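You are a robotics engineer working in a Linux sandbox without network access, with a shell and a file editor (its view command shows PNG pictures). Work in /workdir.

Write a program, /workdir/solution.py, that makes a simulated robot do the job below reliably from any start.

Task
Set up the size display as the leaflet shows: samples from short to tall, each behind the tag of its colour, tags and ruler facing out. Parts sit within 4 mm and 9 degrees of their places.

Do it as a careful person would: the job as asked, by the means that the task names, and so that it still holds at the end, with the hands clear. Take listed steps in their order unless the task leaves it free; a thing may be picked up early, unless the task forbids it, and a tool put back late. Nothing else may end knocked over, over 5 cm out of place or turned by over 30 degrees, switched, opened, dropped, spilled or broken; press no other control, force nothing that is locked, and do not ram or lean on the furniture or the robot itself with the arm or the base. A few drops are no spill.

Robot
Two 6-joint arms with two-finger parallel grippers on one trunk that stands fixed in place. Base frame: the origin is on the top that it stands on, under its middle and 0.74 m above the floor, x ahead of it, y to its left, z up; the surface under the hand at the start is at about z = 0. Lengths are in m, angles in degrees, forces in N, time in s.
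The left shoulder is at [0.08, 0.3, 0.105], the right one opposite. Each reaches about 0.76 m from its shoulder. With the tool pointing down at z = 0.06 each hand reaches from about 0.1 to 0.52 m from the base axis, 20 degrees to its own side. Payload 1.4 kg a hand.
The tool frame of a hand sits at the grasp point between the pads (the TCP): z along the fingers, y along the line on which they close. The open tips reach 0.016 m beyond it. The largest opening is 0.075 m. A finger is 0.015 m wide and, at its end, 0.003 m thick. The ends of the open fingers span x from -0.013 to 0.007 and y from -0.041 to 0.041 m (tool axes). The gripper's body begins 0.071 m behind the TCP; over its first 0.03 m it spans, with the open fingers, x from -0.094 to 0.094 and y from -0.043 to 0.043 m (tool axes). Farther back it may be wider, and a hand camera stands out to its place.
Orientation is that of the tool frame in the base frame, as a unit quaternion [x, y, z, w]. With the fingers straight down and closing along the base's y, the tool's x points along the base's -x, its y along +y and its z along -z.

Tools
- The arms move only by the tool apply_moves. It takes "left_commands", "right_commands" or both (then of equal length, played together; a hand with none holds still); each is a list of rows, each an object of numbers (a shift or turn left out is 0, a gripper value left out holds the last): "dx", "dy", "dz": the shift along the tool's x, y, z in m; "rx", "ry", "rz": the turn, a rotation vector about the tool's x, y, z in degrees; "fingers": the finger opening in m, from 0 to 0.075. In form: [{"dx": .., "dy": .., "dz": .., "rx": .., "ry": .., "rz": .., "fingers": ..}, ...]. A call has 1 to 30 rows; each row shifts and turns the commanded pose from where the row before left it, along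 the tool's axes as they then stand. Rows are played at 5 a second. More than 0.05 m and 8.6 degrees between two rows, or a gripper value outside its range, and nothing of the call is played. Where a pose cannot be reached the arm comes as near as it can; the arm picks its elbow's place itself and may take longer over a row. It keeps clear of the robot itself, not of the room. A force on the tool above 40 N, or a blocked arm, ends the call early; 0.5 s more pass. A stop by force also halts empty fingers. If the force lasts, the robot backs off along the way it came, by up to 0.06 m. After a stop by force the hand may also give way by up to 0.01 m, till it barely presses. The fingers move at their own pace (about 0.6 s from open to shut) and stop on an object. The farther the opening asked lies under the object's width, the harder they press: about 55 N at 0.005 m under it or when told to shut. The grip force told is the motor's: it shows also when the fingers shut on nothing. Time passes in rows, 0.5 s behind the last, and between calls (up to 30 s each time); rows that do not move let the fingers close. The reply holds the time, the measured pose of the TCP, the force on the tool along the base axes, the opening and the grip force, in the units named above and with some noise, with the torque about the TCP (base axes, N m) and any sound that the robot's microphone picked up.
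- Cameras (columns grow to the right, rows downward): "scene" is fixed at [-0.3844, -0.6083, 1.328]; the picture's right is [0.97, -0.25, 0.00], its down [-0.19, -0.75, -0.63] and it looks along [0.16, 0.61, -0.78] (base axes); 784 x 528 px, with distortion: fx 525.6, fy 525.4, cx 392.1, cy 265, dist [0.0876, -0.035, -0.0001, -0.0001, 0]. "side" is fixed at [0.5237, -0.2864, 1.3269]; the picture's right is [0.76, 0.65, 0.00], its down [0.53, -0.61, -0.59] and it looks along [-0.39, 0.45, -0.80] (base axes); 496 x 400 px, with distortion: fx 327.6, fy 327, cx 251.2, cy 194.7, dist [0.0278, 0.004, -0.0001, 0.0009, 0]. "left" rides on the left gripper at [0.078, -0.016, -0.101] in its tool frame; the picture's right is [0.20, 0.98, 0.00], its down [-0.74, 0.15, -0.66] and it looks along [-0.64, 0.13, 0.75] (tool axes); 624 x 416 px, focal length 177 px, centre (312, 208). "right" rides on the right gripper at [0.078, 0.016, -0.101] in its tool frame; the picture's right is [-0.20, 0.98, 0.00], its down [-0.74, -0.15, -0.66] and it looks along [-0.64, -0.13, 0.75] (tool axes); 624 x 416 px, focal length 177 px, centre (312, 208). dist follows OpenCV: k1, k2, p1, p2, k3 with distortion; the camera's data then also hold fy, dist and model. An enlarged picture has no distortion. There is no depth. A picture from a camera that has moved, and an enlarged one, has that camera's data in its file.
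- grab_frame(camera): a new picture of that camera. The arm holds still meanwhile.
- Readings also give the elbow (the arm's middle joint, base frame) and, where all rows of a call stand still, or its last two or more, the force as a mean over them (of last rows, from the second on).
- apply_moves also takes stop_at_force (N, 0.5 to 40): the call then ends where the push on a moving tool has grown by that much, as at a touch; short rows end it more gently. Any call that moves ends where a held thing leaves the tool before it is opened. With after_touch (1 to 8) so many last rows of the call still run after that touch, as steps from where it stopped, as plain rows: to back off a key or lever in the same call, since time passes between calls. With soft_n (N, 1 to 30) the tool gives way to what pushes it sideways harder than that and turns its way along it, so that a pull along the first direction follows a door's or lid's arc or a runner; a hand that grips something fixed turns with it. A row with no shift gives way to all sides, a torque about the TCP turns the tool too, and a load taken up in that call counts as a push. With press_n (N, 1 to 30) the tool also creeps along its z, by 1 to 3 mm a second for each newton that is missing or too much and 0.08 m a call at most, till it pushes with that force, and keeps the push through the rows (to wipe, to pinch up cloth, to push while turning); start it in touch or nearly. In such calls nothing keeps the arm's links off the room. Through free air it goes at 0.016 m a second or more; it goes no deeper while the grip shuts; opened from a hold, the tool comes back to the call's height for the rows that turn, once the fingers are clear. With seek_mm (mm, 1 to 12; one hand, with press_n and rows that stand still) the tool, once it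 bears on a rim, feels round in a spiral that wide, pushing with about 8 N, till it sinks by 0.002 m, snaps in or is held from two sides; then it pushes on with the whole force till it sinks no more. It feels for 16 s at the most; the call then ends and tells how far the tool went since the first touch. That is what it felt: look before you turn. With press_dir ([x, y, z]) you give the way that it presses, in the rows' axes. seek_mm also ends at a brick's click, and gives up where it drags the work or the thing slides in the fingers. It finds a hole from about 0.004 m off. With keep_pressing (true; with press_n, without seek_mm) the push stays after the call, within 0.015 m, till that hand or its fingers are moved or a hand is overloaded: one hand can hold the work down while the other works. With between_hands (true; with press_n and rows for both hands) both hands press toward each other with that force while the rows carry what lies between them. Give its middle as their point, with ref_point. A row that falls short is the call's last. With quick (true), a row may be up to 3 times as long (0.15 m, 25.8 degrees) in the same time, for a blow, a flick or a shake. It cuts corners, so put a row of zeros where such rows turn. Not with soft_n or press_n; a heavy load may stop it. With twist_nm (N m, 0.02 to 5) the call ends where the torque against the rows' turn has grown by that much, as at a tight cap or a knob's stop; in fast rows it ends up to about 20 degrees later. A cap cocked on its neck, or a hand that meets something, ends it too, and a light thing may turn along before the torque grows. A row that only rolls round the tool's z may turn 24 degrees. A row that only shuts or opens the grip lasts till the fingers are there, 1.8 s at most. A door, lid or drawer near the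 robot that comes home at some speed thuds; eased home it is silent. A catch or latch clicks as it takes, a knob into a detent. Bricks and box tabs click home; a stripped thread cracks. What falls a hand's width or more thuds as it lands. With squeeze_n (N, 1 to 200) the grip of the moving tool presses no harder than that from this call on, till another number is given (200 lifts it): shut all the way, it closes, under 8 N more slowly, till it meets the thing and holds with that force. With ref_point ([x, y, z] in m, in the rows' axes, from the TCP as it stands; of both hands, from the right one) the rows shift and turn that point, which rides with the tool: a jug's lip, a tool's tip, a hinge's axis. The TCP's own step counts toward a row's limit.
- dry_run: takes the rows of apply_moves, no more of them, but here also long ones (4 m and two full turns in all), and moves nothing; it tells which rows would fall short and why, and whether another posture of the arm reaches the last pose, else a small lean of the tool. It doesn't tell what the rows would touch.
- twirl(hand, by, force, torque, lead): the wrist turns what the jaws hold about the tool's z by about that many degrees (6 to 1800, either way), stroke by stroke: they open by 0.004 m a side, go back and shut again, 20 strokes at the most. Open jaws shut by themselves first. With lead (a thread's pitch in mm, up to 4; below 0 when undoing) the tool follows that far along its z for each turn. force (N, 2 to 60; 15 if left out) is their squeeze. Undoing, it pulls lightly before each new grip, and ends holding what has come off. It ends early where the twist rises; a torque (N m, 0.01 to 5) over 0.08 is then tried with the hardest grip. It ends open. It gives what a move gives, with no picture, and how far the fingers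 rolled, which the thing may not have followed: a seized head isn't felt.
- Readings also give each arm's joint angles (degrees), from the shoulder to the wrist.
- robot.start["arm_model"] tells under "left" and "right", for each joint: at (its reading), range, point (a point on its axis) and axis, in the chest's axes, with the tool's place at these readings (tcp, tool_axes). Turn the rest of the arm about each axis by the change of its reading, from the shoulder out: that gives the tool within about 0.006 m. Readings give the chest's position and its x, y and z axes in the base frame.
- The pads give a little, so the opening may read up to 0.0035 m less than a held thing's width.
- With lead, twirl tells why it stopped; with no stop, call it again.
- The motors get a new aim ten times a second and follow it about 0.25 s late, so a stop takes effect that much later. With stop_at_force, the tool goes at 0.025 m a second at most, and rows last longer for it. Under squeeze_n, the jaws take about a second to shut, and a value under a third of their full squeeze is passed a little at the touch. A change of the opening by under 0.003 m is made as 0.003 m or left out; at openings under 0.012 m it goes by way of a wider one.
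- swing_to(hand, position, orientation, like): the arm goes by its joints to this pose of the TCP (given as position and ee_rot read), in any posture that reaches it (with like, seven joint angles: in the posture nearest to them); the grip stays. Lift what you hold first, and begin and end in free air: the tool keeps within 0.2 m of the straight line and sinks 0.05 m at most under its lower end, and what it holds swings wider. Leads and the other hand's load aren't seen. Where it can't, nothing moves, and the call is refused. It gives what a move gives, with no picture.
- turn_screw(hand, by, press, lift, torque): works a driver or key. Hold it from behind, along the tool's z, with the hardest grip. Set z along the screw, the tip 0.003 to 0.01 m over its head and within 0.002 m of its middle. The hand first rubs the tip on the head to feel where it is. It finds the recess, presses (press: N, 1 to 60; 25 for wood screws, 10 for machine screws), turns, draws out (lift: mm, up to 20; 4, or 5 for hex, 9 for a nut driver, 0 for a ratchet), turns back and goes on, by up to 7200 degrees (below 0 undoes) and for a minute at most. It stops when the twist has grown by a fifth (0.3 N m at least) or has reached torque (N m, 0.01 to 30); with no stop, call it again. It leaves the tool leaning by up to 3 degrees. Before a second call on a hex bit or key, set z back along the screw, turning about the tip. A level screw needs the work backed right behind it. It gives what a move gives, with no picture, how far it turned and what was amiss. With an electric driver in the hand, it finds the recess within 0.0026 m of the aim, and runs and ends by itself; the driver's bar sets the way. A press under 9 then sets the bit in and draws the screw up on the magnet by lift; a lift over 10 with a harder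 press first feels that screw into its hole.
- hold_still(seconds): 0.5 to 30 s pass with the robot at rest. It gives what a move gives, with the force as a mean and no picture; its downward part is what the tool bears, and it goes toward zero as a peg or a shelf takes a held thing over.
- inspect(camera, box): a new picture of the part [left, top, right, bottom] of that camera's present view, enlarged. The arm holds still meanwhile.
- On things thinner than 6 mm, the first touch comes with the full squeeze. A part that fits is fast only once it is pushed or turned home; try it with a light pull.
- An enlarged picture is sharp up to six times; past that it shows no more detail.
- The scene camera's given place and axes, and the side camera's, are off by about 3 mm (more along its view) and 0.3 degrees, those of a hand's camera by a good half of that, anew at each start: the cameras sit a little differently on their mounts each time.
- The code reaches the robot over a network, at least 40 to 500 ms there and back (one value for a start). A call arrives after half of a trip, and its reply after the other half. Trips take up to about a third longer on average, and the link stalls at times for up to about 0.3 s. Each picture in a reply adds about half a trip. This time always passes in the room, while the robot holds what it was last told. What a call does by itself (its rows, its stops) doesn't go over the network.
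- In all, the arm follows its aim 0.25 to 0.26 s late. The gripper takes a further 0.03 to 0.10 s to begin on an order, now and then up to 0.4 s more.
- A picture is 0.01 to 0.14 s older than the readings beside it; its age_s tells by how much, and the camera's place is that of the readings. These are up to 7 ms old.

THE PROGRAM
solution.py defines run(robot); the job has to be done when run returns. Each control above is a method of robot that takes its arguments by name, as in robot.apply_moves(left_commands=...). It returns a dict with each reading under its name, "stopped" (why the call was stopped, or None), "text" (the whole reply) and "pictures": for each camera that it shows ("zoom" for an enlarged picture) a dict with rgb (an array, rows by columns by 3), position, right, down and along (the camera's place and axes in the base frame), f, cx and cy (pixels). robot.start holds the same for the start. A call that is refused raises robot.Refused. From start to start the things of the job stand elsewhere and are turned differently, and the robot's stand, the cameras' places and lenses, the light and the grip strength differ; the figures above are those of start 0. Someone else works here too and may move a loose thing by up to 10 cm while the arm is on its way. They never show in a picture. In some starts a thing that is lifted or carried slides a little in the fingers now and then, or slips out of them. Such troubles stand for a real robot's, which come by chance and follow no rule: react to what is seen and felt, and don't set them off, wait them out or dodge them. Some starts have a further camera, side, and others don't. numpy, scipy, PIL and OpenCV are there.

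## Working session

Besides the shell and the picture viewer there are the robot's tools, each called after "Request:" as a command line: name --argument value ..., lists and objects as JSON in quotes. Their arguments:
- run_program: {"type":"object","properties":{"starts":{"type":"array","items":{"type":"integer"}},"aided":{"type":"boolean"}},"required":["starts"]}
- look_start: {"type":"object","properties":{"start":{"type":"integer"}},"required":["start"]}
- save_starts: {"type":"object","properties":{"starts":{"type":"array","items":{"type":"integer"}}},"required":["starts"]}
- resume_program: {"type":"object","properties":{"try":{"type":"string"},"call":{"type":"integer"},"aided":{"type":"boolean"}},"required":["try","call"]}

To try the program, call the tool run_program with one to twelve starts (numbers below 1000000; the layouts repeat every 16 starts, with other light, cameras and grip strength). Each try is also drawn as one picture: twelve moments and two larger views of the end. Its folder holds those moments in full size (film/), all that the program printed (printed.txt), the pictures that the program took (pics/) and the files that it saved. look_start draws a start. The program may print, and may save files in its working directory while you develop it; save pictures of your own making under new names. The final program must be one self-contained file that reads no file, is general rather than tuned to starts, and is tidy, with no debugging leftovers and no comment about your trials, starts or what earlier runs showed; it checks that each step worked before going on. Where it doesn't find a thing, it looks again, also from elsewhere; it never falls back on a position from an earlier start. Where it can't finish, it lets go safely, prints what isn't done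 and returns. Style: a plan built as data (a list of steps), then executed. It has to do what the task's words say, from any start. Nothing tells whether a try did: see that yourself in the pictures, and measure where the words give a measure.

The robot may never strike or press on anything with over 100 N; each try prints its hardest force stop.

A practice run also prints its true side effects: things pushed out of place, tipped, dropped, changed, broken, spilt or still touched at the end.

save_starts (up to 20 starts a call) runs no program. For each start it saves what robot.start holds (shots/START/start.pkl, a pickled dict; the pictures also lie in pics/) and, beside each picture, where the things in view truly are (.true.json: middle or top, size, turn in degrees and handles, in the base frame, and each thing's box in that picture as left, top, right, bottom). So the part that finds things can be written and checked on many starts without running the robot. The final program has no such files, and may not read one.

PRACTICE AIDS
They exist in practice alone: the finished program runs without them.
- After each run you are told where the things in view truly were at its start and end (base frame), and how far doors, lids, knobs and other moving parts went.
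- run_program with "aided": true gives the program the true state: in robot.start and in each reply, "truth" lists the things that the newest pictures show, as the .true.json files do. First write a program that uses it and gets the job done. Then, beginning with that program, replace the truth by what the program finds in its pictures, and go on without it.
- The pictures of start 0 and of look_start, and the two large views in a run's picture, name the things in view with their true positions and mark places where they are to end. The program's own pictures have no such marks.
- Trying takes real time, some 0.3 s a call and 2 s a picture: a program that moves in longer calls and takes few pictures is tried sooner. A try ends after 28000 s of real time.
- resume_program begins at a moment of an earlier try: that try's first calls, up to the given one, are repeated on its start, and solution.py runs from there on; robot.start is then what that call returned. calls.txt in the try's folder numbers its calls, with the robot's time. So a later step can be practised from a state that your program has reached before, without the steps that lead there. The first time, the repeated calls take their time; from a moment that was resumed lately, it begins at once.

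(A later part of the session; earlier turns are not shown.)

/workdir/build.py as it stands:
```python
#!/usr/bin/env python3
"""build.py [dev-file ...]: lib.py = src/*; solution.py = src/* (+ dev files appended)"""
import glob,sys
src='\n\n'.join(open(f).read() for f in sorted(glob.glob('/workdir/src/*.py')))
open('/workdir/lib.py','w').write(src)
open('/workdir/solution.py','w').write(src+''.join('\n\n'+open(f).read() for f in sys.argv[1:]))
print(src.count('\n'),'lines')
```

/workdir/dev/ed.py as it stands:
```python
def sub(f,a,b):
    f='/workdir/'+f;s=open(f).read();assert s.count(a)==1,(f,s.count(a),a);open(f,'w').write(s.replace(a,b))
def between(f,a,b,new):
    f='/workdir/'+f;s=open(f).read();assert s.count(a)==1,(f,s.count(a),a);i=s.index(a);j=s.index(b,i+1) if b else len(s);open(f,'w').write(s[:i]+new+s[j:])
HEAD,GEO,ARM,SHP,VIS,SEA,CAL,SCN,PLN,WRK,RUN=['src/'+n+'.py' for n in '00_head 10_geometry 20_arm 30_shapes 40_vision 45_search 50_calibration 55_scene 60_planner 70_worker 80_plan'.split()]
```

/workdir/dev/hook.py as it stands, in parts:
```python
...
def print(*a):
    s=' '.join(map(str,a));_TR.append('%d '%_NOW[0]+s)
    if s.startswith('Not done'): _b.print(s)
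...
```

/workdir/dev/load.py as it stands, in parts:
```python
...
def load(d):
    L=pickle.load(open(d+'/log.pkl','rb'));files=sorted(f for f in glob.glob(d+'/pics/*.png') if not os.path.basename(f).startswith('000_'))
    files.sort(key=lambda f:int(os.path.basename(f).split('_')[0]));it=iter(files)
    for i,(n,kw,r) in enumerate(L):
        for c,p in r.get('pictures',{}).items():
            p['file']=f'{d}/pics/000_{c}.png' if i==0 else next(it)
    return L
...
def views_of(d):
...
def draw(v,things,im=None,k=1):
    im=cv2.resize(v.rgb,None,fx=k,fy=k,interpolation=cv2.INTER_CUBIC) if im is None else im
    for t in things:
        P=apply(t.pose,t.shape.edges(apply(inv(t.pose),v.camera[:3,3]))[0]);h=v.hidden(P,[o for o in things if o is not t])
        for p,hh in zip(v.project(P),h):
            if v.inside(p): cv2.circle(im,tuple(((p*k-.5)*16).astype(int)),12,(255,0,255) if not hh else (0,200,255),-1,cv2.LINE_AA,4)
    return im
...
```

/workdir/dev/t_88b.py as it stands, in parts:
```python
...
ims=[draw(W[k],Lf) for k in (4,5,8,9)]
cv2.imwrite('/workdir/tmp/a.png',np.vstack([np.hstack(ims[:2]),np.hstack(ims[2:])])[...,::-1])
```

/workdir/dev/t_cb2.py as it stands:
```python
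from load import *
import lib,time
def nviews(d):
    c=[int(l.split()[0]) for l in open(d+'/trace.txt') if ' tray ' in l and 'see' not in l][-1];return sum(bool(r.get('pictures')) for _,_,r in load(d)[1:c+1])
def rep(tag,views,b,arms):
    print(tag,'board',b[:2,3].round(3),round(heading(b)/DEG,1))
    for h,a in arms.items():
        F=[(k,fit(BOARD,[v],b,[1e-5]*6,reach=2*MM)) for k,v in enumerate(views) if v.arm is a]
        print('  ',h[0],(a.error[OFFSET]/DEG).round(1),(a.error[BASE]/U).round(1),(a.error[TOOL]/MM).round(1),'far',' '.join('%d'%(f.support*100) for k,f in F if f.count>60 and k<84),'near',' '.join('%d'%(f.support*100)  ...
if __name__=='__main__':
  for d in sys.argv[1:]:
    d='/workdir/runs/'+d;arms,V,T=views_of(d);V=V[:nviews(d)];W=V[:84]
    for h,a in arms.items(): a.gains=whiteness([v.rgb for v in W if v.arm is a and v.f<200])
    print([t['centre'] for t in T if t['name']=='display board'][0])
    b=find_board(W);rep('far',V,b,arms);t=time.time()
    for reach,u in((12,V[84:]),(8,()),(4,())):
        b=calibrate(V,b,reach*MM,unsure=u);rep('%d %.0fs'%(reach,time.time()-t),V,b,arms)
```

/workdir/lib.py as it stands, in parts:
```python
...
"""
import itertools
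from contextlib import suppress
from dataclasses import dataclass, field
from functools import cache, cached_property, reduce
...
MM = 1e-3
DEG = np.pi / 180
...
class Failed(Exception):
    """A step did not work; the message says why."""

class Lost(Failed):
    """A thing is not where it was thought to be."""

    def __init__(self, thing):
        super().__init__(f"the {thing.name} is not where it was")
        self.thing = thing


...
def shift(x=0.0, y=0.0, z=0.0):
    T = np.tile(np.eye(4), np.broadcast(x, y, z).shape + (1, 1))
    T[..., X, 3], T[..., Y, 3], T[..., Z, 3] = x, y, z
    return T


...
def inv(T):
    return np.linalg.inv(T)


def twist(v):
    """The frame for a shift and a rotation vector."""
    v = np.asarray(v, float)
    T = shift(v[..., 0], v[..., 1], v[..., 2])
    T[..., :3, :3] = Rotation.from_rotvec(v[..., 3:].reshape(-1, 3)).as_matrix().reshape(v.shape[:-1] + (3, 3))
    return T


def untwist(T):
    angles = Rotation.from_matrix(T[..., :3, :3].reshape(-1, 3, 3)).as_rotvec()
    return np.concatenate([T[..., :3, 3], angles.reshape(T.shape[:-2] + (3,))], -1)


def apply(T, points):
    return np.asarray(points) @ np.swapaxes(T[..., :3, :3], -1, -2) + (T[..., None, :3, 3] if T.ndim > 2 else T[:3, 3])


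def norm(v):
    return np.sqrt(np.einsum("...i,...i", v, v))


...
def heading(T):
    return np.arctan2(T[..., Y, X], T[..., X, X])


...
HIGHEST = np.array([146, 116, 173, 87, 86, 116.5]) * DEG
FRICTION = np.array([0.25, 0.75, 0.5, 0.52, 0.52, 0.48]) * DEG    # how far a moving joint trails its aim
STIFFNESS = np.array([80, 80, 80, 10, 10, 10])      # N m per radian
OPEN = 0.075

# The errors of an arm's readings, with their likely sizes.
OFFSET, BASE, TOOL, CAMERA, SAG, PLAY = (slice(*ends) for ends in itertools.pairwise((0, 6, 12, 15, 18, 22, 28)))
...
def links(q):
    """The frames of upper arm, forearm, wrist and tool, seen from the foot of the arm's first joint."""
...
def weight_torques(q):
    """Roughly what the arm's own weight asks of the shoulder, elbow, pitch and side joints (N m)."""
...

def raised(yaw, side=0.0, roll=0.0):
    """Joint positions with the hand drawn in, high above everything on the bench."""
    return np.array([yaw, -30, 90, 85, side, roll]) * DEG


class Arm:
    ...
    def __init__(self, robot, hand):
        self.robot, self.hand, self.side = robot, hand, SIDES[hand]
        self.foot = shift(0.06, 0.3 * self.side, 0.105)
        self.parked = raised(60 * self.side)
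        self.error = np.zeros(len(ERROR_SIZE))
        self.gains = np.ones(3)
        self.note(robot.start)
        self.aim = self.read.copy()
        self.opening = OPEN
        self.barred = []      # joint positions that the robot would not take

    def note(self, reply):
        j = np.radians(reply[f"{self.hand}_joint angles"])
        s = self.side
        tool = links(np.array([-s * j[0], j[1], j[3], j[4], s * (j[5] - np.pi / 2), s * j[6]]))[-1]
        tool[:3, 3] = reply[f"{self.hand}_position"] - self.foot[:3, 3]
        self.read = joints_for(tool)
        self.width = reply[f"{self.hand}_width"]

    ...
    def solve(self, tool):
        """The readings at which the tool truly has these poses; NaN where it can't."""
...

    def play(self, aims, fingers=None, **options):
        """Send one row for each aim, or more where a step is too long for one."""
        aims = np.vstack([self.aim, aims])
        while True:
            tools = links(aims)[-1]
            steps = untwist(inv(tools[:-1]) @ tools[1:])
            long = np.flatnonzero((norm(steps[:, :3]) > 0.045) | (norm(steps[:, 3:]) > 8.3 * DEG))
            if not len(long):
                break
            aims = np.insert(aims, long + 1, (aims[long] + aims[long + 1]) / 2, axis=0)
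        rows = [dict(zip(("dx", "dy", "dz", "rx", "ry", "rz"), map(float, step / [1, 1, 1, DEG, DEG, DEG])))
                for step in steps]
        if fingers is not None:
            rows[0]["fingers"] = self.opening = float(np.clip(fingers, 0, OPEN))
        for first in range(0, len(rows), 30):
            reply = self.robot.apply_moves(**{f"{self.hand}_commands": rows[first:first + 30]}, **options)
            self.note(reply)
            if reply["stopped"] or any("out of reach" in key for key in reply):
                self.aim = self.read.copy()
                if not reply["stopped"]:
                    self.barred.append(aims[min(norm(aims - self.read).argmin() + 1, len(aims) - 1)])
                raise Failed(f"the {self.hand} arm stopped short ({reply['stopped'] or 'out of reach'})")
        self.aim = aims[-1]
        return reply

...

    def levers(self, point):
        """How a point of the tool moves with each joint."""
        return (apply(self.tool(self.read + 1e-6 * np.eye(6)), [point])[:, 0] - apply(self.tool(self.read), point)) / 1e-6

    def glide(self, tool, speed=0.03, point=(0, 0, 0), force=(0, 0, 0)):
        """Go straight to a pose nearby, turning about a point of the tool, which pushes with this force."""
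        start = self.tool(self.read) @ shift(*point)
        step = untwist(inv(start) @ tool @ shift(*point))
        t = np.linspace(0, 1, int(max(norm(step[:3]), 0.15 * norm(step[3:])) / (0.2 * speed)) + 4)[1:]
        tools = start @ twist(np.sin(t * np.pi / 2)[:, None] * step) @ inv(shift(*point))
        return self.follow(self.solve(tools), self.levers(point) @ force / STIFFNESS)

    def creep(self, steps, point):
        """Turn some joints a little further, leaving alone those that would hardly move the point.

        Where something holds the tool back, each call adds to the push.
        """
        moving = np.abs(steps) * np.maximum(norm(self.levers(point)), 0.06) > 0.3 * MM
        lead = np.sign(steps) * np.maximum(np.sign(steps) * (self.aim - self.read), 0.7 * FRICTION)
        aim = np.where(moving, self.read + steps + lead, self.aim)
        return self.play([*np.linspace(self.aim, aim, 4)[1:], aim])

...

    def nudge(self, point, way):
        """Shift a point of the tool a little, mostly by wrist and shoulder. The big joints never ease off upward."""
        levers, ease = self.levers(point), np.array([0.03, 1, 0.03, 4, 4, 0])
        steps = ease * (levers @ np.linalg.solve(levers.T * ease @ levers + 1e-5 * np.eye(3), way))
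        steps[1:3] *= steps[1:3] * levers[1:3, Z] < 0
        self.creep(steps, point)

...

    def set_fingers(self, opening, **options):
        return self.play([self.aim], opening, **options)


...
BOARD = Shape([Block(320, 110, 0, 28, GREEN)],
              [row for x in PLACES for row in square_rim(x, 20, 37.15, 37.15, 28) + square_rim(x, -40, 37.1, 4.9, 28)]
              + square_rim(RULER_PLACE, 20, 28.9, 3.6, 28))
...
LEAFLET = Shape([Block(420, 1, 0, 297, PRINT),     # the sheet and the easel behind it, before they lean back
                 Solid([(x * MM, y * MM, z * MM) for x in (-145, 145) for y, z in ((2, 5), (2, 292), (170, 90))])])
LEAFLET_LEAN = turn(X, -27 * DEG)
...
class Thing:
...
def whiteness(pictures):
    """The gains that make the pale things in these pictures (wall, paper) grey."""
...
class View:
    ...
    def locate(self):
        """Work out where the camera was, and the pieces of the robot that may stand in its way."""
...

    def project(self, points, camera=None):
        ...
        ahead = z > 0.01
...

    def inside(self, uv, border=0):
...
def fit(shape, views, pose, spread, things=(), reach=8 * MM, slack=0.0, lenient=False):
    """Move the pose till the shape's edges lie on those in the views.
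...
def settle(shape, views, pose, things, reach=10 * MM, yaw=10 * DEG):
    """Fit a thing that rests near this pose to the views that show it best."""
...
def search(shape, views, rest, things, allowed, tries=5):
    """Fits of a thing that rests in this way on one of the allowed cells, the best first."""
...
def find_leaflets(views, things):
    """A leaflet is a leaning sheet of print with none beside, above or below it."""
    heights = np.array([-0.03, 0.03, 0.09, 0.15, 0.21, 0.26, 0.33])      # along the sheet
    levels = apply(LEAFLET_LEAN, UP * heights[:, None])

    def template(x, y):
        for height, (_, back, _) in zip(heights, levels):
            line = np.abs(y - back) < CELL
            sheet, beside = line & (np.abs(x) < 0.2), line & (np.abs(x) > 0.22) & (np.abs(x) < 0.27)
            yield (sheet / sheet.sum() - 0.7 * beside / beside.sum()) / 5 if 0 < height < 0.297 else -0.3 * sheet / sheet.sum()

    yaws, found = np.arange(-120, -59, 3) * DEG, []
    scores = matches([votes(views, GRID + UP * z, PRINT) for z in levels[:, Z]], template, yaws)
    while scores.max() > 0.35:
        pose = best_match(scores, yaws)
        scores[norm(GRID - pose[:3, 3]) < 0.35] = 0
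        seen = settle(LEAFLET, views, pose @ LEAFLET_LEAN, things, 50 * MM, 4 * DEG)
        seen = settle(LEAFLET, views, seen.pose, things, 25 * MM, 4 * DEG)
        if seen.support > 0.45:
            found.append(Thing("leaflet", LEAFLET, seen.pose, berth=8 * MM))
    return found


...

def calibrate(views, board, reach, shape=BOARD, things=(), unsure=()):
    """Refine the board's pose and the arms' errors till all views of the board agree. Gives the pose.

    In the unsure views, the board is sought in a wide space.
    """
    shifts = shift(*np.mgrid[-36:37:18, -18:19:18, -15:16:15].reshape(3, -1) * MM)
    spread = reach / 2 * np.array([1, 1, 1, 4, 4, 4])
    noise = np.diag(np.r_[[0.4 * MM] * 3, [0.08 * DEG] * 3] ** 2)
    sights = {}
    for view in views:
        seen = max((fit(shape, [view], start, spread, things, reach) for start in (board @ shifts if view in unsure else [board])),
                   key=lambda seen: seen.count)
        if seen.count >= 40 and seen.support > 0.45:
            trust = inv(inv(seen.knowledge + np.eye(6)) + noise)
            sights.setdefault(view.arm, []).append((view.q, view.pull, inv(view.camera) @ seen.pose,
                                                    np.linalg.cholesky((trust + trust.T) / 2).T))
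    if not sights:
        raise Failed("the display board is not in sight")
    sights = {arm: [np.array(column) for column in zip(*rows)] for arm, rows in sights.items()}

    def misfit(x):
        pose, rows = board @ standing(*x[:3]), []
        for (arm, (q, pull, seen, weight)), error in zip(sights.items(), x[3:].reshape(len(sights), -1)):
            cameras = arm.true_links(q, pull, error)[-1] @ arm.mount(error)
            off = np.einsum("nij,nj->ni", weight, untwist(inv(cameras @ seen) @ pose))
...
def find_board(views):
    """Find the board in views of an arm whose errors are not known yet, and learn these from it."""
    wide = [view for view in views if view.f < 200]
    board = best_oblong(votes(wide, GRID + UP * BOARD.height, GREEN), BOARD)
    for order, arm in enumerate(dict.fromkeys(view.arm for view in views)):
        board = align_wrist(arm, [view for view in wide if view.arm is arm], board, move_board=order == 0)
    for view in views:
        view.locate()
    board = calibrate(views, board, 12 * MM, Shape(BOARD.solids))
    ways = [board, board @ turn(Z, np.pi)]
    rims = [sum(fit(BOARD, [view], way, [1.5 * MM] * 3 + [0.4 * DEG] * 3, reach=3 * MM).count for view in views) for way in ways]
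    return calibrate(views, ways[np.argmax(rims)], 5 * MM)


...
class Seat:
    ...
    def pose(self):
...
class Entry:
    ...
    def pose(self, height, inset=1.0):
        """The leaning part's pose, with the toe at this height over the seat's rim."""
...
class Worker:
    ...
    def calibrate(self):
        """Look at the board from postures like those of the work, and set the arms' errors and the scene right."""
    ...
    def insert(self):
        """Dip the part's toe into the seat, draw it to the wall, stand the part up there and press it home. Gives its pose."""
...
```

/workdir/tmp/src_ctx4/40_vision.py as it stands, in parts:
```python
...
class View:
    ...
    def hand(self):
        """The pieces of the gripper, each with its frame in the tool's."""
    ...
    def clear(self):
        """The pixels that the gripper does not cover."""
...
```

```bash
cd /workdir/dev; export OMP_NUM_THREADS=1; cat > t_cb4.py <<'E'
from t_cb2 import *
d='/workdir/runs/'+sys.argv[1];arms,V,T=views_of(d);V=V[:nviews(d)];W=V[:84]
for h,a in arms.items(): a.gains=whiteness([v.rgb for v in W if v.arm is a and v.f<200])
b=find_board(W)
U2=[v for k,v in enumerate(V) if k>=84 or v.arm.hand=='left']
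b=calibrate(U2,b,12*MM,unsure=V[84:]);rep('near only',V,b,arms)
b=calibrate(U2,b,6*MM);rep('near only',V,b,arms)
b=calibrate(V,b,8*MM);rep('all',V,b,arms)
for v in V[84:]:
    f=fit(BOARD,[v],b,np.array([1,1,1,4,4,4])*4*MM,reach=8*MM);print(v.arm.hand[0],(v.q/DEG).round(),(v.pull/DEG).round(1),round(f.support,2),(untwist(inv(b)@f.pose)/U).round(1))
ims=[draw(v,[Thing('b',BOARD,b)]) for v in V[42:84] if v.inside(v.project(b[:3,3]),10) and v.f>200][:4]
while len(ims)%2: ims.append(ims[0]*0)
cv2.imwrite('/workdir/tmp/a.png',np.vstack([np.hstack(ims[i:i+2]) for i in range(0,len(ims),2)])[...,::-1])
E
python3 t_cb4.py 018_start83 | cut -c1-260
```

```text
near only board [0.341 0.28 ] 82.2
   l [-0.2  0.3  0.5 -0.3 -2.   0.5] [-0.8  2.2 -0.4  0.2 -0.9 -0. ] [-1.9 -1.1  0.1] far 98 97 89 96 98 92 85 86 84 76 95 91 92 98 82 97 90 94 98 near 100 94 87 91 89 39 98
   r [-0.7  0.6  0.4  2.1 -0.1  1.2] [ 0.8 -2.2  0.8 -0.2 -0.7 -0.1] [ 2.5  1.7 -2.6] far 52 38 39 29 near 81 70 85 55 81 86
near only board [0.341 0.279] 82.4
   l [-0.1  0.3  0.5 -0.3 -2.   0.5] [-0.7  0.8 -0.5  0.2 -0.9 -0. ] [-2.  -1.1  0.1] far 98 97 89 96 98 92 85 85 84 75 95 91 92 98 82 97 90 94 98 near 100 94 87 91 89 39 98
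   r [-0.6  0.4  0.1  2.9 -0.   1.2] [ 0.7 -0.8 -1.7 -0.1 -0.9 -0.1] [ 2.8 -0.7 -3.5] far 53 30 38 40 31 near 71 68 86 100 81 90
all board [0.341 0.281] 82.8
   l [ 0.3  0.3  0.5 -0.3 -2.   0.5] [-0.2  0.5 -0.5  0.2 -0.9  0. ] [-1.9 -1.1  0.1] far 98 97 89 96 98 92 85 86 84 75 95 91 92 98 82 97 90 94 98 near 100 94 87 91 89 38 98
   r [-0.6  0.6 -0.3  2.4 -0.3  1.9] [ 0.2 -0.5  2.9  0.2 -0.3 -0.1] [ 3.7 -0.3 -1.7] far 47 40 49 41 44 29 near 16 66 82 35 54 93
r [ 66.  48.  37.  78. -19. -54.] [ 0.3  0.9 -0.7  0.   0.3 -0.4] 0.83 [ 0.5  0.6 -1.6 -0.1 -0.1  0.3]
r [54. 44. 46. 56. 16. 22.] [-0.2 -0.9 -0.2 -0.1  0.2  0.4] 0.7 [ 0.3  0.5 -0.5 -0.   0.1  0.1]
r [63. 32. 59. 43.  7.  7.] [ 0.3 -1.4  0.7 -0.8 -0.4 -0.5] 0.86 [ 0.1 -0.5  0.4  0.   0.  -0. ]
r [ 70.  48.  47.  77. -26. 103.] [ 0.2  0.7  0.1  0.2 -0.5  0.8] 1.0 [-0.1  0.9  1.   0.6  0.   0. ]
r [ 67.  36.  62.  34. -17. -16.] [-0.3 -1.   0.2 -0.3  0.2 -0.5] 0.86 [-1.4 -1.   0.2 -0.   0.2 -0.3]
r [68. 52. 33. 60.  1.  0.] [ 0.2  0.5 -0.   0.3  0.4  0.7] 0.91 [ 0.2  0.2  0.1  0.1 -0.1 -0. ]
l [ 55.  -9. 127.  65. -29.  84.] [-0.2  0.1  0.7 -0.7 -0.5  0.6] 1.0 [ 0.1 -0.1  0.  -0.1 -0.1 -0. ]
l [-14. -35. 122.  58.  16.  19.] [-0.5 -0.4 -0.7 -0.4  0.5 -0.4] 0.95 [ 0.1  0.1  0.   0.1 -0.1  0. ]
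l [ 19. -21. 109.  65. -22. -38.] [ 0.4  0.4 -0.7  0.6 -0.6 -0.4] 0.87 [ 0.3  0.2  0.1  0.1  0.  -0. ]
l [-32.   8. 103.  60.   4.  17.] [-0.3  0.7 -0.7 -0.6  0.6  0.6] 0.89 [-0.3  0.  -0.  -0.   0.1 -0. ]
l [-6. -1. 89. 85.  8. 42.] [ 0.4 -0.6 -0.6  0.9  0.4  0.5] 0.89 [ 0.5 -0.4  0.1 -0.2  0.   0. ]
l [ 26.  11.  87.  86.   5. -24.] [ 0.2  0.8 -0.6  0.7 -0.3 -0.3] 0.98 [-0.4  1.5  0.3  0.3  0.1  0. ]
l [-30. -26. 122.  85.  18. 101.] [-0.  -0.4  0.7  0.   0.4  0.1] 1.0 [ 0.5 -0.5 -0.5 -0.1 -0.2  0. ]
```

View /workdir/tmp/a.png

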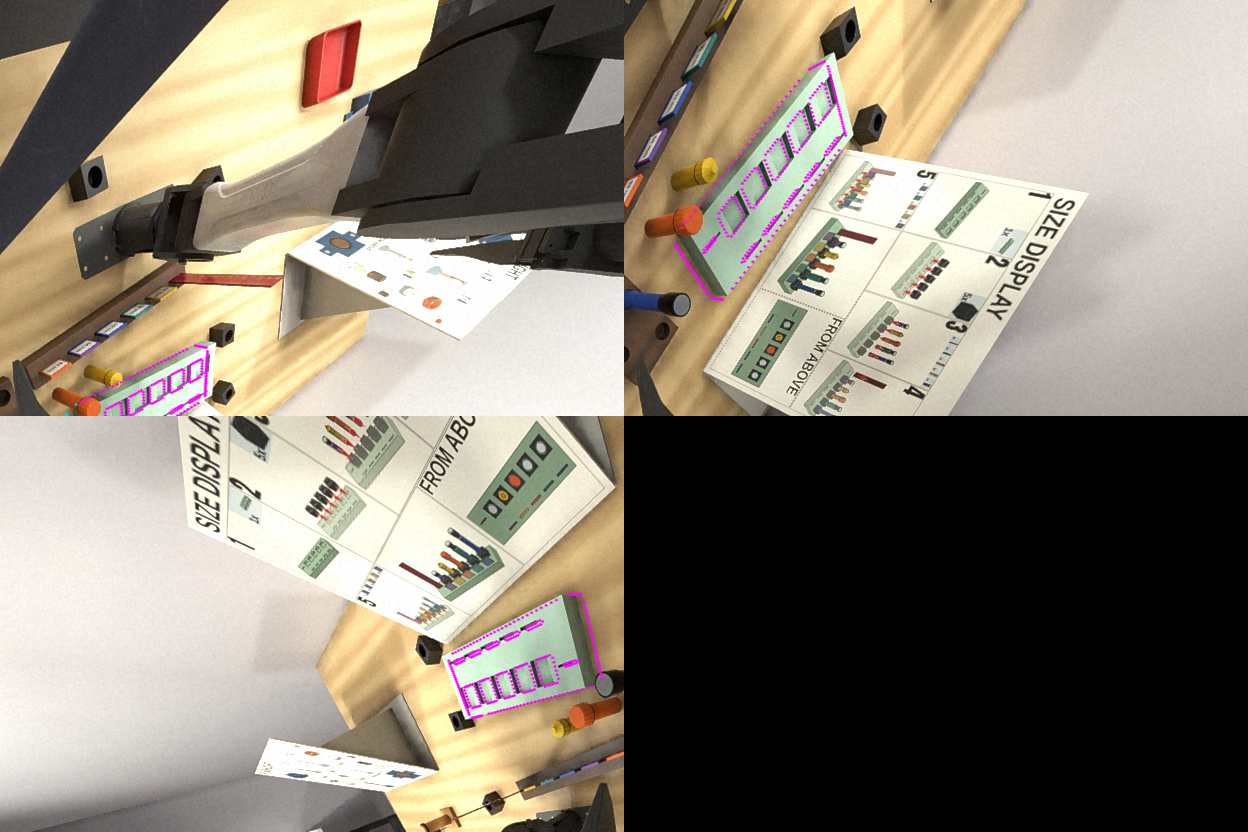

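```bash
cd /workdir/dev; export OMP_NUM_THREADS=1; python3 - <<'E'
from ed import *
between(CAL,'def calibrate(','    if not sights:','''def calibrate(views, board, reach, shape=BOARD, things=(), roam=False):
    """Refine the board's pose and the arms' errors till all views of the board agree. Gives the pose.

    With `roam`, the board is sought in a wide space in those views that fit badly.
    """
    spread = reach / 2 * np.array([1, 1, 1, 4, 4, 4])
    noise = np.diag(np.r_[[0.4 * MM] * 3, [0.08 * DEG] * 3] ** 2)
    starts = board @ shift(*np.mgrid[-36:37:18, -18:19:18, -15:16:15].reshape(3, -1) * MM)
    sights = {}
    for view in views:
        seen = fit(shape, [view], board, spread, things, reach)
        if roam and seen.support < 0.8 and seen.count > 50 * seen.support:
            seen = max((fit(shape, [view], start, spread, things, reach) for start in starts), key=lambda seen: seen.count)
        if seen.count >= 40 and seen.support > 0.6:
            trust = inv(inv(seen.knowledge + np.eye(6)) + noise)
            sights.setdefault(view.arm, []).append((view.q, view.pull, inv(view.camera) @ seen.pose,
                                                    np.linalg.cholesky((trust + trust.T) / 2).T))
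''')
sub(CAL,'''    return calibrate(views, ways[np.argmax(rims)], 5 * MM)''','''    return calibrate(views, calibrate(views, ways[np.argmax(rims)], 10 * MM, roam=True), 5 * MM)''')
sub('dev/t_cb2.py','''    for reach,u in((12,V[84:]),(8,()),(4,())):
        b=calibrate(V,b,reach*MM,unsure=u);rep(''','''    for reach,u in((12,1),(5,0)):
        b=calibrate(V,b,reach*MM,roam=u);rep(''')
sub('dev/t_cb2.py',"b=find_board(W);rep('far',V,b,arms)","t=time.time();b=find_board(W);rep('far %.0fs'%(time.time()-t),V,b,arms)")
E
cd ..; python3 build.py dev/hook.py; cd dev; python3 t_cb2.py 018_start83 018_start88 018_start91| cut -c1-260;  cat ../tmp/all.txt | tail -n +16
```

```text
1753 lines
[0.342, 0.284, 0.014]
far 19s board [0.341 0.278] 82.2
   l [ 0.2  0.2  0.4  0.2 -2.4  0.1] [-0.2  0.1  0.6  0.2 -0.7  0. ] [-2.5  0.   0.2] far 98 100 89 96 98 91 85 85 84 70 95 91 92 98 82 97 90 95 98 near 10 31 12 4 13 11 11
   r [-0.5 -0.7 -0.2  3.5 -0.6  0.8] [ 0.2 -0.1  1.8 -0.6 -0.5 -0. ] [ 0.9  0.1 -1.2] far 74 83 83 96 78 97 near 9 20 20 15 14 22
12 22s board [0.341 0.279] 82.3
   l [-0.2  0.3  0.5 -0.3 -2.   0.5] [-0.7  0.7 -0.4  0.2 -0.9 -0. ] [-1.9 -1.1  0. ] far 98 97 89 96 98 92 85 86 84 76 95 91 92 98 82 97 90 94 98 near 100 94 87 91 88 44 98
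   r [-0.6  0.2 -0.8  3.5 -0.3  1.2] [ 0.7 -0.7 -3.6 -0.2 -0.5 -0.1] [ 3.3 -0.1 -3.3] far 74 83 82 96 78 97 near 75 70 84 33 81 87
5 25s board [0.341 0.278] 82.2
   l [-0.2  0.3  0.5 -0.3 -2.   0.5] [-0.8  0.3 -0.5  0.2 -0.9 -0. ] [-2.  -1.1  0. ] far 98 97 89 96 98 92 85 85 84 75 95 91 92 98 82 97 90 94 98 near 100 94 87 90 88 40 98
   r [-0.7  0.3 -0.4  3.5 -0.2  1.2] [ 0.8 -0.3 -3.7  0.  -0.8 -0.1] [ 3.2 -0.3 -3.9] far 73 83 82 96 78 97 near 79 68 86 76 81 82
[0.458, 0.353, 0.014]
far 11s board [0.466 0.351] 86.2
   l [-0.1  0.3  0.2 -1.6 -0.4 -1.6] [-0.1  1.1  2.8  0.1 -0.9 -0. ] [ 1.7  0.7 -0.5] far 100 100 99 100 99 94 54 97 98 99 99 98 98 near 17 10 14 24 17 13 28
   r [-0.1  0.1 -0.1  0.2 -1.6  0.9] [ 0.1 -1.1  1.5 -0.4 -0.4 -0. ] [1.9 0.  0.4] far 86 88 82 91 83 95 83 88 near 
12 10s board [0.465 0.353] 86.4
   l [-0.3  0.2 -0.1 -1.6  0.  -1.3] [-0.3  1.1 -0.1 -0.1 -1.  -0. ] [ 1.2  1.  -1.6] far 100 100 100 99 100 100 97 99 99 99 98 98 98 near 91 98 100 95 90 98 80
   r [-0.   0.2 -0.1  0.2 -1.6  1. ] [ 0.3 -1.1  2.5 -0.4 -0.4 -0. ] [ 2.5 -0.1  0.4] far 86 87 82 91 83 95 83 88 near 
5 13s board [0.465 0.352] 86.4
   l [-0.3  0.2 -0.1 -1.7  0.  -1.3] [-0.3  1.1 -0.3 -0.1 -1.  -0. ] [ 1.2  1.  -1.8] far 100 100 100 99 100 100 97 99 99 99 98 97 98 near 92 98 100 96 90 98 74
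   r [ 0.   0.1 -0.1  0.2 -1.6  0.9] [ 0.3 -1.1  2.4 -0.4 -0.3  0. ] [ 2.2 -0.   0.3] far 85 88 82 91 83 95 83 88 near 
[0.364, 0.0, 0.014]
far 12s board [0.37  0.004] -91.9
   l [ 0.4  0.9  0.2 -0.   0.2 -0.3] [ 1.1  1.4  1.3  0.2 -1.1  0. ] [-1.7  0.9 -0.6] far 97 100 99 100 98 100 76 96 98 100 100 97 100 98 near 10 1 15 13 9 11 1
   r [ 1.   0.2 -0.4 -1.9 -0.1 -3.4] [-1.1 -1.4  2.8 -0.1 -0.6  0.1] [-1.   0.  -0.9] far 100 100 99 85 81 85 97 93 82 99 99 100 92 94 99 98 94 near 8 11 12 9 8 6 4
12 11s board [0.37  0.005] -91.8
   l [ 0.7  1.  -0.4  0.2 -0.1 -0.6] [ 0.9  1.1 -0.9  0.  -1.2  0.1] [-2.4  0.4  1. ] far 97 100 99 100 98 100 63 96 97 99 100 98 100 97 near 93 100 99 100 91 98 89
   r [ 0.3  0.2 -0.3 -2.3  0.6 -2.7] [-0.9 -1.1  1.6 -0.2 -0.7  0. ] [-0.4 -0.7 -3. ] far 100 100 99 85 81 80 91 87 99 99 100 93 83 99 95 90 near 80 99 87 94 88 97 56
5 15s board [0.369 0.005] -91.7
   l [ 0.7  0.9 -0.3  0.3 -0.1 -0.5] [ 0.9  1.1 -1.5  0.  -1.2  0.1] [-2.5  0.4  0.8] far 97 100 99 100 98 100 74 95 97 100 100 98 100 98 near 94 100 99 100 91 98 89
   r [ 0.3  0.2 -0.3 -2.3  0.6 -2.7] [-0.9 -1.1  1.3 -0.2 -0.7  0. ] [-0.4 -0.7 -3.1] far 100 100 99 85 81 80 90 89 99 99 100 93 83 99 96 93 near 79 99 87 94 88 97 58
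010_start39 pli 53,64,55,46,47/31 key 56/3 pil 90/38 mat 71/24 mon 59/26 pen 53/25 rack 1 leaf 3 15s
010_start40 pli 67,56,53,56,61/35 key 61/1 pil 90/31 mat 73/25 mon 75/13 pen 74/18 rack 1 leaf 1 15s
011_start36 pli 70,81,82,60,81/36 key 76/0 pil 91/28 mat 90/39 mon 79/9 pen 84/27 rack 1 leaf 2 16s
011_start41 pli 83,83,86,63,72/29 key 86/0 pil 87/37 mat 87/28 mon 85/8 pen 80/22 rack 1 leaf 2 18s
011_start42 pli 60,48,90,68,66/35 key 64/0 pil 84/51 mat 83/37 mon 80/30 pen 72/24 rack 1 leaf 3 18s
011_start43 pli 69,66,65,61,88/26 key 70/0 pil 82/29 mat 78/25 mon 85/8 pen 84/26 rack 1 leaf 3 17s
011_start44 pli 83,90,68,57,70/45 key 47/0 pil 69/31 mat 84/37 mon 71/9 pen 78/37 rack 1 leaf 3 16s
```

```bash
cd /workdir/dev; export OMP_NUM_THREADS=1; python3 - <<'E'
from ed import *
sub(SEA,'''        seen = settle(LEAFLET, views, pose @ LEAFLET_LEAN, things, 50 * MM, 4 * DEG)
        seen = settle(LEAFLET, views, seen.pose, things, 25 * MM, 4 * DEG)
''','''        rough = [settle(LEAFLET, views, pose @ LEAFLET_LEAN @ shift(x), things, 50 * MM, 4 * DEG) for x in (0, -0.07, 0.07, -0.14, 0.14)]
        seen = max((settle(LEAFLET, views, seen.pose, things, 25 * MM, 4 * DEG) for seen in rough), key=merit)
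        print("  leaflet", seen.pose[:2, 3] / MM, round(heading(seen.pose) / DEG), round(seen.support, 2), seen.count)  # dbg
''')
E
cd ..; python3 build.py dev/hook.py; cd dev; cat > t_leaf2.py <<'E'
from load import *
import lib,time
out=[];lib.print=lambda *a:out.append('(%d,%d,%d %d%%)'%(*a[1],a[2],a[3]*100))
for key in sorted(glob.glob('/workdir/tmp/c_*.pkl'),key=lambda k:int(k.split('start')[1][:-4])%16):
    d='/workdir/runs/'+key[15:-4];L=load(d)
    arms,V,T=views_of(d);E,b=pickle.load(open(key,'rb'));V=V[:84]
    for h,a in arms.items(): a.error=E[h];a.gains=whiteness([v.rgb for v in V if v.arm is a and v.f<200])
    W=[v for v in V if v.f<200]
    for v in W: v.locate()
    t=time.time();out.clear();find_leaflets(W,[Thing('b',BOARD,b)]);print(int(d.split('start')[1])%16,d[-7:],' '.join(out),'%.0fs'%(time.time()-t),flush=True)
E
timeout 560 python3 t_leaf2.py
```

```text
1754 lines
0 start32 (488,177,-90 63%) (491,-531,-90 61%) (289,866,-91 54%) 5s
0 start64 (490,180,-90 66%) (502,-530,-90 55%) (300,877,-90 53%) 5s
0 start48 (491,179,-90 65%) (499,-528,-90 63%) (301,874,-89 49%) 5s
1 start65 (488,123,-91 66%) (486,-588,-92 56%) (307,819,-90 57%) 5s
1 start33 (488,125,-90 70%) (488,-587,-90 70%) (302,820,-89 55%) 5s
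2 start82 (516,197,-91 64%) (336,866,-91 57%) (529,-532,-90 59%) 4s
2 start34 (516,195,-90 67%) (341,867,-90 53%) (528,-533,-90 61%) 5s
3 start35 (437,222,-91 68%) (427,-488,-90 62%) (247,915,-91 54%) 5s
4 start36 (486,205,-82 74%) (342,968,-91 60%) (661,-460,-61 44%) 5s
5 start37 (451,30,-94 68%) (502,-677,-90 57%) (297,727,-89 52%) 5s
5 start85 (454,33,-93 74%) (282,721,-90 55%) (507,-677,-90 67%) 5s
6 start86 (548,276,-91 67%) (374,986,-91 62%) (537,-432,-91 64%) 5s
6 start70 (357,969,-91 60%) (548,278,-91 64%) (652,-463,-59 39%) 5s
6 start38 (375,981,-90 57%) (548,276,-91 67%) (537,-433,-91 66%) 5s
7 start39 (532,194,-90 62%) (537,-536,-91 56%) (359,874,-90 51%) 5s
8 start88 (547,376,-91 68%) (365,1072,-90 57%) (545,-335,-90 62%) 5s
8 start40 (548,374,-90 67%) (350,1057,-91 46%) (510,-310,-113 37%) 5s
9 start73 (563,320,-91 72%) (382,1018,-91 55%) (552,-389,-91 61%) 6s
9 start41 (376,1013,-90 60%) (561,321,-91 73%) (556,-312,-115 33%) 6s
10 start42 (359,1011,-92 60%) (506,382,-91 68%) (534,-389,-92 68%) 6s
11 start91 (547,-13,-89 69%) (335,675,-90 56%) (566,-725,-90 66%) 6s
11 start43 (546,-13,-89 67%) (347,677,-89 56%) (564,-724,-90 66%) 6s
12 start44 (438,15,-93 77%) (311,768,-92 49%) (478,-686,-91 64%) 6s
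13 start45 (486,302,-90 77%) (325,967,-89 54%) (540,-426,-90 61%) 5s
```

```bash
cd /workdir/dev; export OMP_NUM_THREADS=1; python3 - <<'E'
from ed import *
sub(SEA,"np.arange(-120, -59, 3)","np.arange(-102, -77, 3)")
sub(SEA,"if seen.support > 0.45:\n            found","if seen.support > 0.42:\n            found")
E
cat > t_held.py <<'E'
import sys,glob,re,numpy as np
S=[]
for d in sorted(sum((glob.glob('/workdir/runs/'+p+'*') for p in sys.argv[1:]),[])):
    out=[];n=0;lastc=None
    for l in open(d+'/trace.txt'):
        w=l.split()
        if len(w)>2 and w[1]=='take': n=0;nm=' '.join(w[2:4])
        if len(w)>2 and w[1]=='held':
            v=np.array(re.findall(r'-?\d+\.\d*',l.split('[')[1]),float);s=float(w[2])
            if w[0]!=lastc: n+=1;S.append(s)
            lastc=w[0]
            if (np.abs(v[:3]).max()>(4 if n==1 else 1.5) or np.abs(v[3:]).max()>(5 if n==1 else 2.5)) and s>.6: out.append('%s %s#%d %.2f %s'%(w[0],nm[:12],n,s,v))
    print(d[-11:],len(out));print('\n'.join('   '+o for o in out[:6]))
print(np.percentile(S,[1,5,10,25,50]))
E
python3 t_held.py 018
```

```text
018_start82 0

018_start83 0

018_start85 1
   364 pill capsule#3 0.67 [ 1.2 -0.7  5.7  0.4 -4.3 -0.2]
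018_start86 1
   417 match case#2 0.62 [ 1.   0.6 -2.5  0.  -0.2 -0. ]
018_start88 1
   459 ruler [243.4#3 0.76 [-7.1 -0.2 -4.3  0.   4.4 -0.2]
018_start91 6
   375 pill capsule#1 0.78 [ 3.   0.7 -0.7 -0.4 -5.2  0.3]
   380 pill capsule#3 0.77 [-1.5 -0.3  2.2  0.2  0.4 -0.1]
   395 pill capsule#4 0.76 [ 1.8 -0.2 -1.8  0.  -1.5 -0. ]
   412 pill capsule#6 0.72 [-1.6 -0.4  1.9  0.1  1.  -0.1]
   446 pill capsule#10 0.75 [ 1.7  0.4 -2.1 -0.  -1.3  0. ]
   480 pill capsule#14 0.68 [ 3.5 -0.1 -0.8  0.2  7.7 -0.1]
[0.4224 0.652  0.762  0.88   0.94  ]
```

```bash
cd /workdir/dev; export OMP_NUM_THREADS=1; python3 - <<'E'
from ed import *
sub(HEAD,"import itertools\n","import itertools\nimport re\n")
sub(HEAD,'''class Lost(Failed):''','''class Barred(Failed):
    """A move was not made, as the arm would meet the robot's own body."""


class Lost(Failed):''')
sub(ARM,'''FRICTION = np.array([0.25, 0.75, 0.5, 0.52, 0.52, 0.48]) * DEG    # how far a moving joint trails its aim
''','''FRICTION = np.array([0.24, 0.68, 0.52, 0.58, 0.55, 0.45]) * DEG    # how far a moving joint trails its aim
''')
sub(ARM,'''OPEN = 0.075
''','''OPEN = 0.075
ROW = {"dx": 1, "dy": 1, "dz": 1, "rx": DEG, "ry": DEG, "rz": DEG}      # a row's fields and their units
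''')
sub(ARM,'''def raised(yaw''','''def friction(q):
    """FRICTION in this posture: at shoulder and elbow it grows with the load."""
    return FRICTION + np.pad((np.abs(weight_torques(q)) - [5.5, 4.5, 0, 0]) * [0.085, 0.1, 0, 0] * DEG, 1)


def raised(yaw''')
sub(ARM,'''        self.aim = self.read.copy()
        self.opening = OPEN
''','''        self.aim, self.command = self.read, links(self.read)[-1]
        self.opening = OPEN
''')
between(ARM,'    def play(self','    def levers(','''    def send(self, aims, fingers):
        """Make one call with a row for each aim. The robot rounds the rows, so each makes up for the one before."""
        command, rows = self.command, []
        for tool in links(aims)[-1]:
            step = untwist(inv(command) @ tool)
            step = np.r_[step[:3].round(4), (step[3:] / DEG).round(2)]
            command = command @ twist(step * list(ROW.values()))
            rows.append(dict(zip(ROW, step.tolist())))
        if fingers is not None:
            rows[0]["fingers"] = self.opening = float(np.clip(fingers, 0, OPEN))
        order = {f"{self.hand}_commands": rows}
        if np.abs(aims - self.aim).max() > 3 * DEG:
            if short := re.search(r"fall short: row (\\d+)", self.robot.dry_run(**order)["text"]):
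                self.barred.append(aims[int(short[1]) - 1])
                raise Barred(f"the {self.hand} arm would meet the robot's body")
        reply = self.robot.apply_moves(**order)
        self.note(reply)
        self.aim, self.command = aims[-1], command
        if reply["stopped"] or any("out of reach" in key for key in reply):
            self.aim, self.command = self.read, links(self.read)[-1]
            raise Failed(f"the {self.hand} arm stopped short ({reply['stopped'] or 'out of reach'})")

    def play(self, aims, fingers=None):
        """Move the aim through these joint positions, a row each, or more where a step is too long for one."""
        aims = np.vstack([self.aim, aims])
        while True:
            tools = links(aims)[-1]
            steps = untwist(inv(tools[:-1]) @ tools[1:])
            long = np.flatnonzero((norm(steps[:, :3]) > 0.045) | (norm(steps[:, 3:]) > 8.3 * DEG))
            if not len(long):
                break
            aims = np.insert(aims, long + 1, (aims[long] + aims[long + 1]) / 2, axis=0)
        for first in range(1, len(aims), 30):
            self.send(aims[first:first + 30], fingers if first == 1 else None)

    def follow(self, path, push=0.0, fingers=None):
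        """Pass through these joint positions, a row each, with the aim ahead by the joints' friction and the push."""
        if np.isnan(path).any():
            raise Failed(f"the {self.hand} arm cannot reach")
        lag, aims = np.clip((self.aim - self.read - push) / friction(self.read), -1, 1), []
        for q, step in zip(path, np.diff(path, axis=0, prepend=self.read[None])):
            lag = np.clip(lag + step / (0.02 * DEG), -1, 1)
            aims.append(q + lag * friction(q) + push)
        self.play(aims + aims[-1:], fingers)

    def travel(self, waypoints, fingers=None):
        """Go through these joint positions, easing in and out."""
        corners = np.vstack([self.read, waypoints])
        cost = np.abs(np.diff(corners, axis=0)) * np.array([1.6, 1.6, 1.4, 1, 1, 0.8]) / (7 * DEG)
        along = np.r_[0, np.cumsum(norm(cost) + 1e-9)]
        t = np.linspace(0, 1, int(along[-1] * 1.3) + 4)[1:]
        eased = along[-1] * (t - 0.45 * np.sin(2 * np.pi * t) / np.pi)
        self.follow(np.stack([np.interp(eased, along, joint) for joint in corners.T], -1), fingers=fingers)

    def rise(self, height):
        """Go straight up by this much, or as far as the arm can."""
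        path = self.solve(shift(z=np.linspace(0, height, 9)[1:]) @ self.tool(self.read))
        path = path[np.isfinite(path.cumsum(0)).all(-1)]
        if height > 0 and len(path):
            self.travel(path)

''')
sub(ARM,"        return self.follow(self.solve(tools),","        self.follow(self.solve(tools),")
between(ARM,'        Where something holds the tool back','    def nudge(','''        Where something holds the tool back, each call adds to the push, up to a few newtons.
        """
        moving = np.abs(steps) * np.maximum(norm(self.levers(point)), 0.06) > 0.3 * MM
        lead = np.sign(steps) * np.clip(np.sign(steps) * (self.aim - self.read), *np.outer([0.7, 2.5], friction(self.read)))
        aim = np.where(moving, self.read + steps + lead, self.aim)
        self.play([*np.linspace(self.aim, aim, 4)[1:], aim])

    def home_in(self, tool, point, tolerance):
        """Correct the pose till a point of the tool is where it should be."""
        for tries in itertools.count():
            off = norm(apply(self.tool(), point) - apply(tool, point))
            if off < tolerance + (2 * MM if tries == 6 else 0):
                return
            steps = self.solve(tool) - self.solve(self.tool())
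            if tries == 6 or np.isnan(steps).any():
                raise Failed(f"the {self.hand} hand did not get to its place")
            self.creep(steps, point)

''')
sub(ARM,'''    def set_fingers(self, opening, **options):
        return self.play([self.aim], opening, **options)''','''    def set_fingers(self, opening):
        self.play([self.aim], opening)''')
E
grep -n "pace\|\.go(\|travel(\|Room(" ../src/*.py | cut -c1-170
```

```text
../src/20_arm.py:157:    def travel(self, waypoints, fingers=None):
../src/20_arm.py:162:        t = np.linspace(0, 1, int(along[-1] * 1.3) + 4)[1:]
../src/20_arm.py:168:        path = self.solve(shift(z=np.linspace(0, height, 9)[1:]) @ self.tool(self.read))
../src/20_arm.py:171:            self.travel(path)
../src/20_arm.py:181:        t = np.linspace(0, 1, int(max(norm(step[:3]), 0.15 * norm(step[3:])) / (0.2 * speed)) + 4)[1:]
../src/20_arm.py:193:        self.play([*np.linspace(self.aim, aim, 4)[1:], aim])
../src/30_shapes.py:27:        return np.vstack([np.linspace(a, b, int(norm(b - a) / (6 * MM)) + 2) for a, b in itertools.combinations(self.corners, 2)])
../src/30_shapes.py:82:                for z in np.linspace(*self.ends, count + 2)[1:-1] if seen > 0.2]
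../src/30_shapes.py:95:        steps = np.linspace(-0.75, 0.75, 6) if np.abs(along) @ half > 5 else [0]
../src/50_calibration.py:5:    x, y = np.meshgrid(np.linspace(-0.2, 0.2, 26), np.linspace(-0.096, 0.096, 13))
../src/50_calibration.py:39:    With `roam`, the board is sought in a wide space in those views that fit badly.
../src/55_scene.py:70:            x, y, z = np.meshgrid(np.linspace(-13, 13, 5), [-3, 0, 3], np.linspace(0.55, 0.98, 6) * shape.height / MM)
../src/55_scene.py:113:        """Whatever else stands about: space counts as taken up to where rays to the bare bench pass."""
../src/60_planner.py:40:    """The space in which an arm moves while the other is parked, with its fingers at some opening and perhaps a load."""
../src/60_planner.py:140:    def go(self, goal, pace=1.0):
../src/60_planner.py:143:        return self.arm.travel(self.route(goal), pace)
../src/60_planner.py:167:    return shift(*np.linspace(np.zeros(3), way, count).T) @ tool
../src/60_planner.py:214:    room, best = Room(scene, arm, width + SPARE, ignore=[part]), (np.inf, None)
../src/60_planner.py:242:        costs[alike] = Room(scene, arm, width + SPARE, ignore=[part]).risk(q[:, alike]).sum(0)
../src/60_planner.py:281:    room = Room(scene, grip.arm, grip.width, apply(inv(grip.tool), skin), [part])
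../src/70_worker.py:27:            arm.travel([up if np.isfinite(up).all() else arm.read, raised(arm.read[0] / DEG)], fingers=0.012)
../src/70_worker.py:32:                    arm.travel([raised(yaw * arm.side, -15 * way * arm.side, 90 * way * arm.side)])
../src/70_worker.py:36:            arm.travel([arm.parked])
../src/70_worker.py:53:            return Room(self.scene, arm, arm.width, apply(inv(self.load.grip.tool), self.load.part.shape.skin))
../src/70_worker.py:54:        return Room(self.scene, arm, arm.opening)
../src/70_worker.py:58:            self.room(arm).go(arm.parked)
../src/70_worker.py:74:                    room.go(q)
../src/70_worker.py:138:            self.room(arm).go(arm.solve(shift(*way) @ tool))
../src/70_worker.py:184:            self.room(arm).go(arm.solve(entry.pose(HOVER) @ grip.tool))
../src/70_worker.py:236:        self.room(arm).go(arm.solve(shift(z=HOVER) @ pose @ grip.tool))
```

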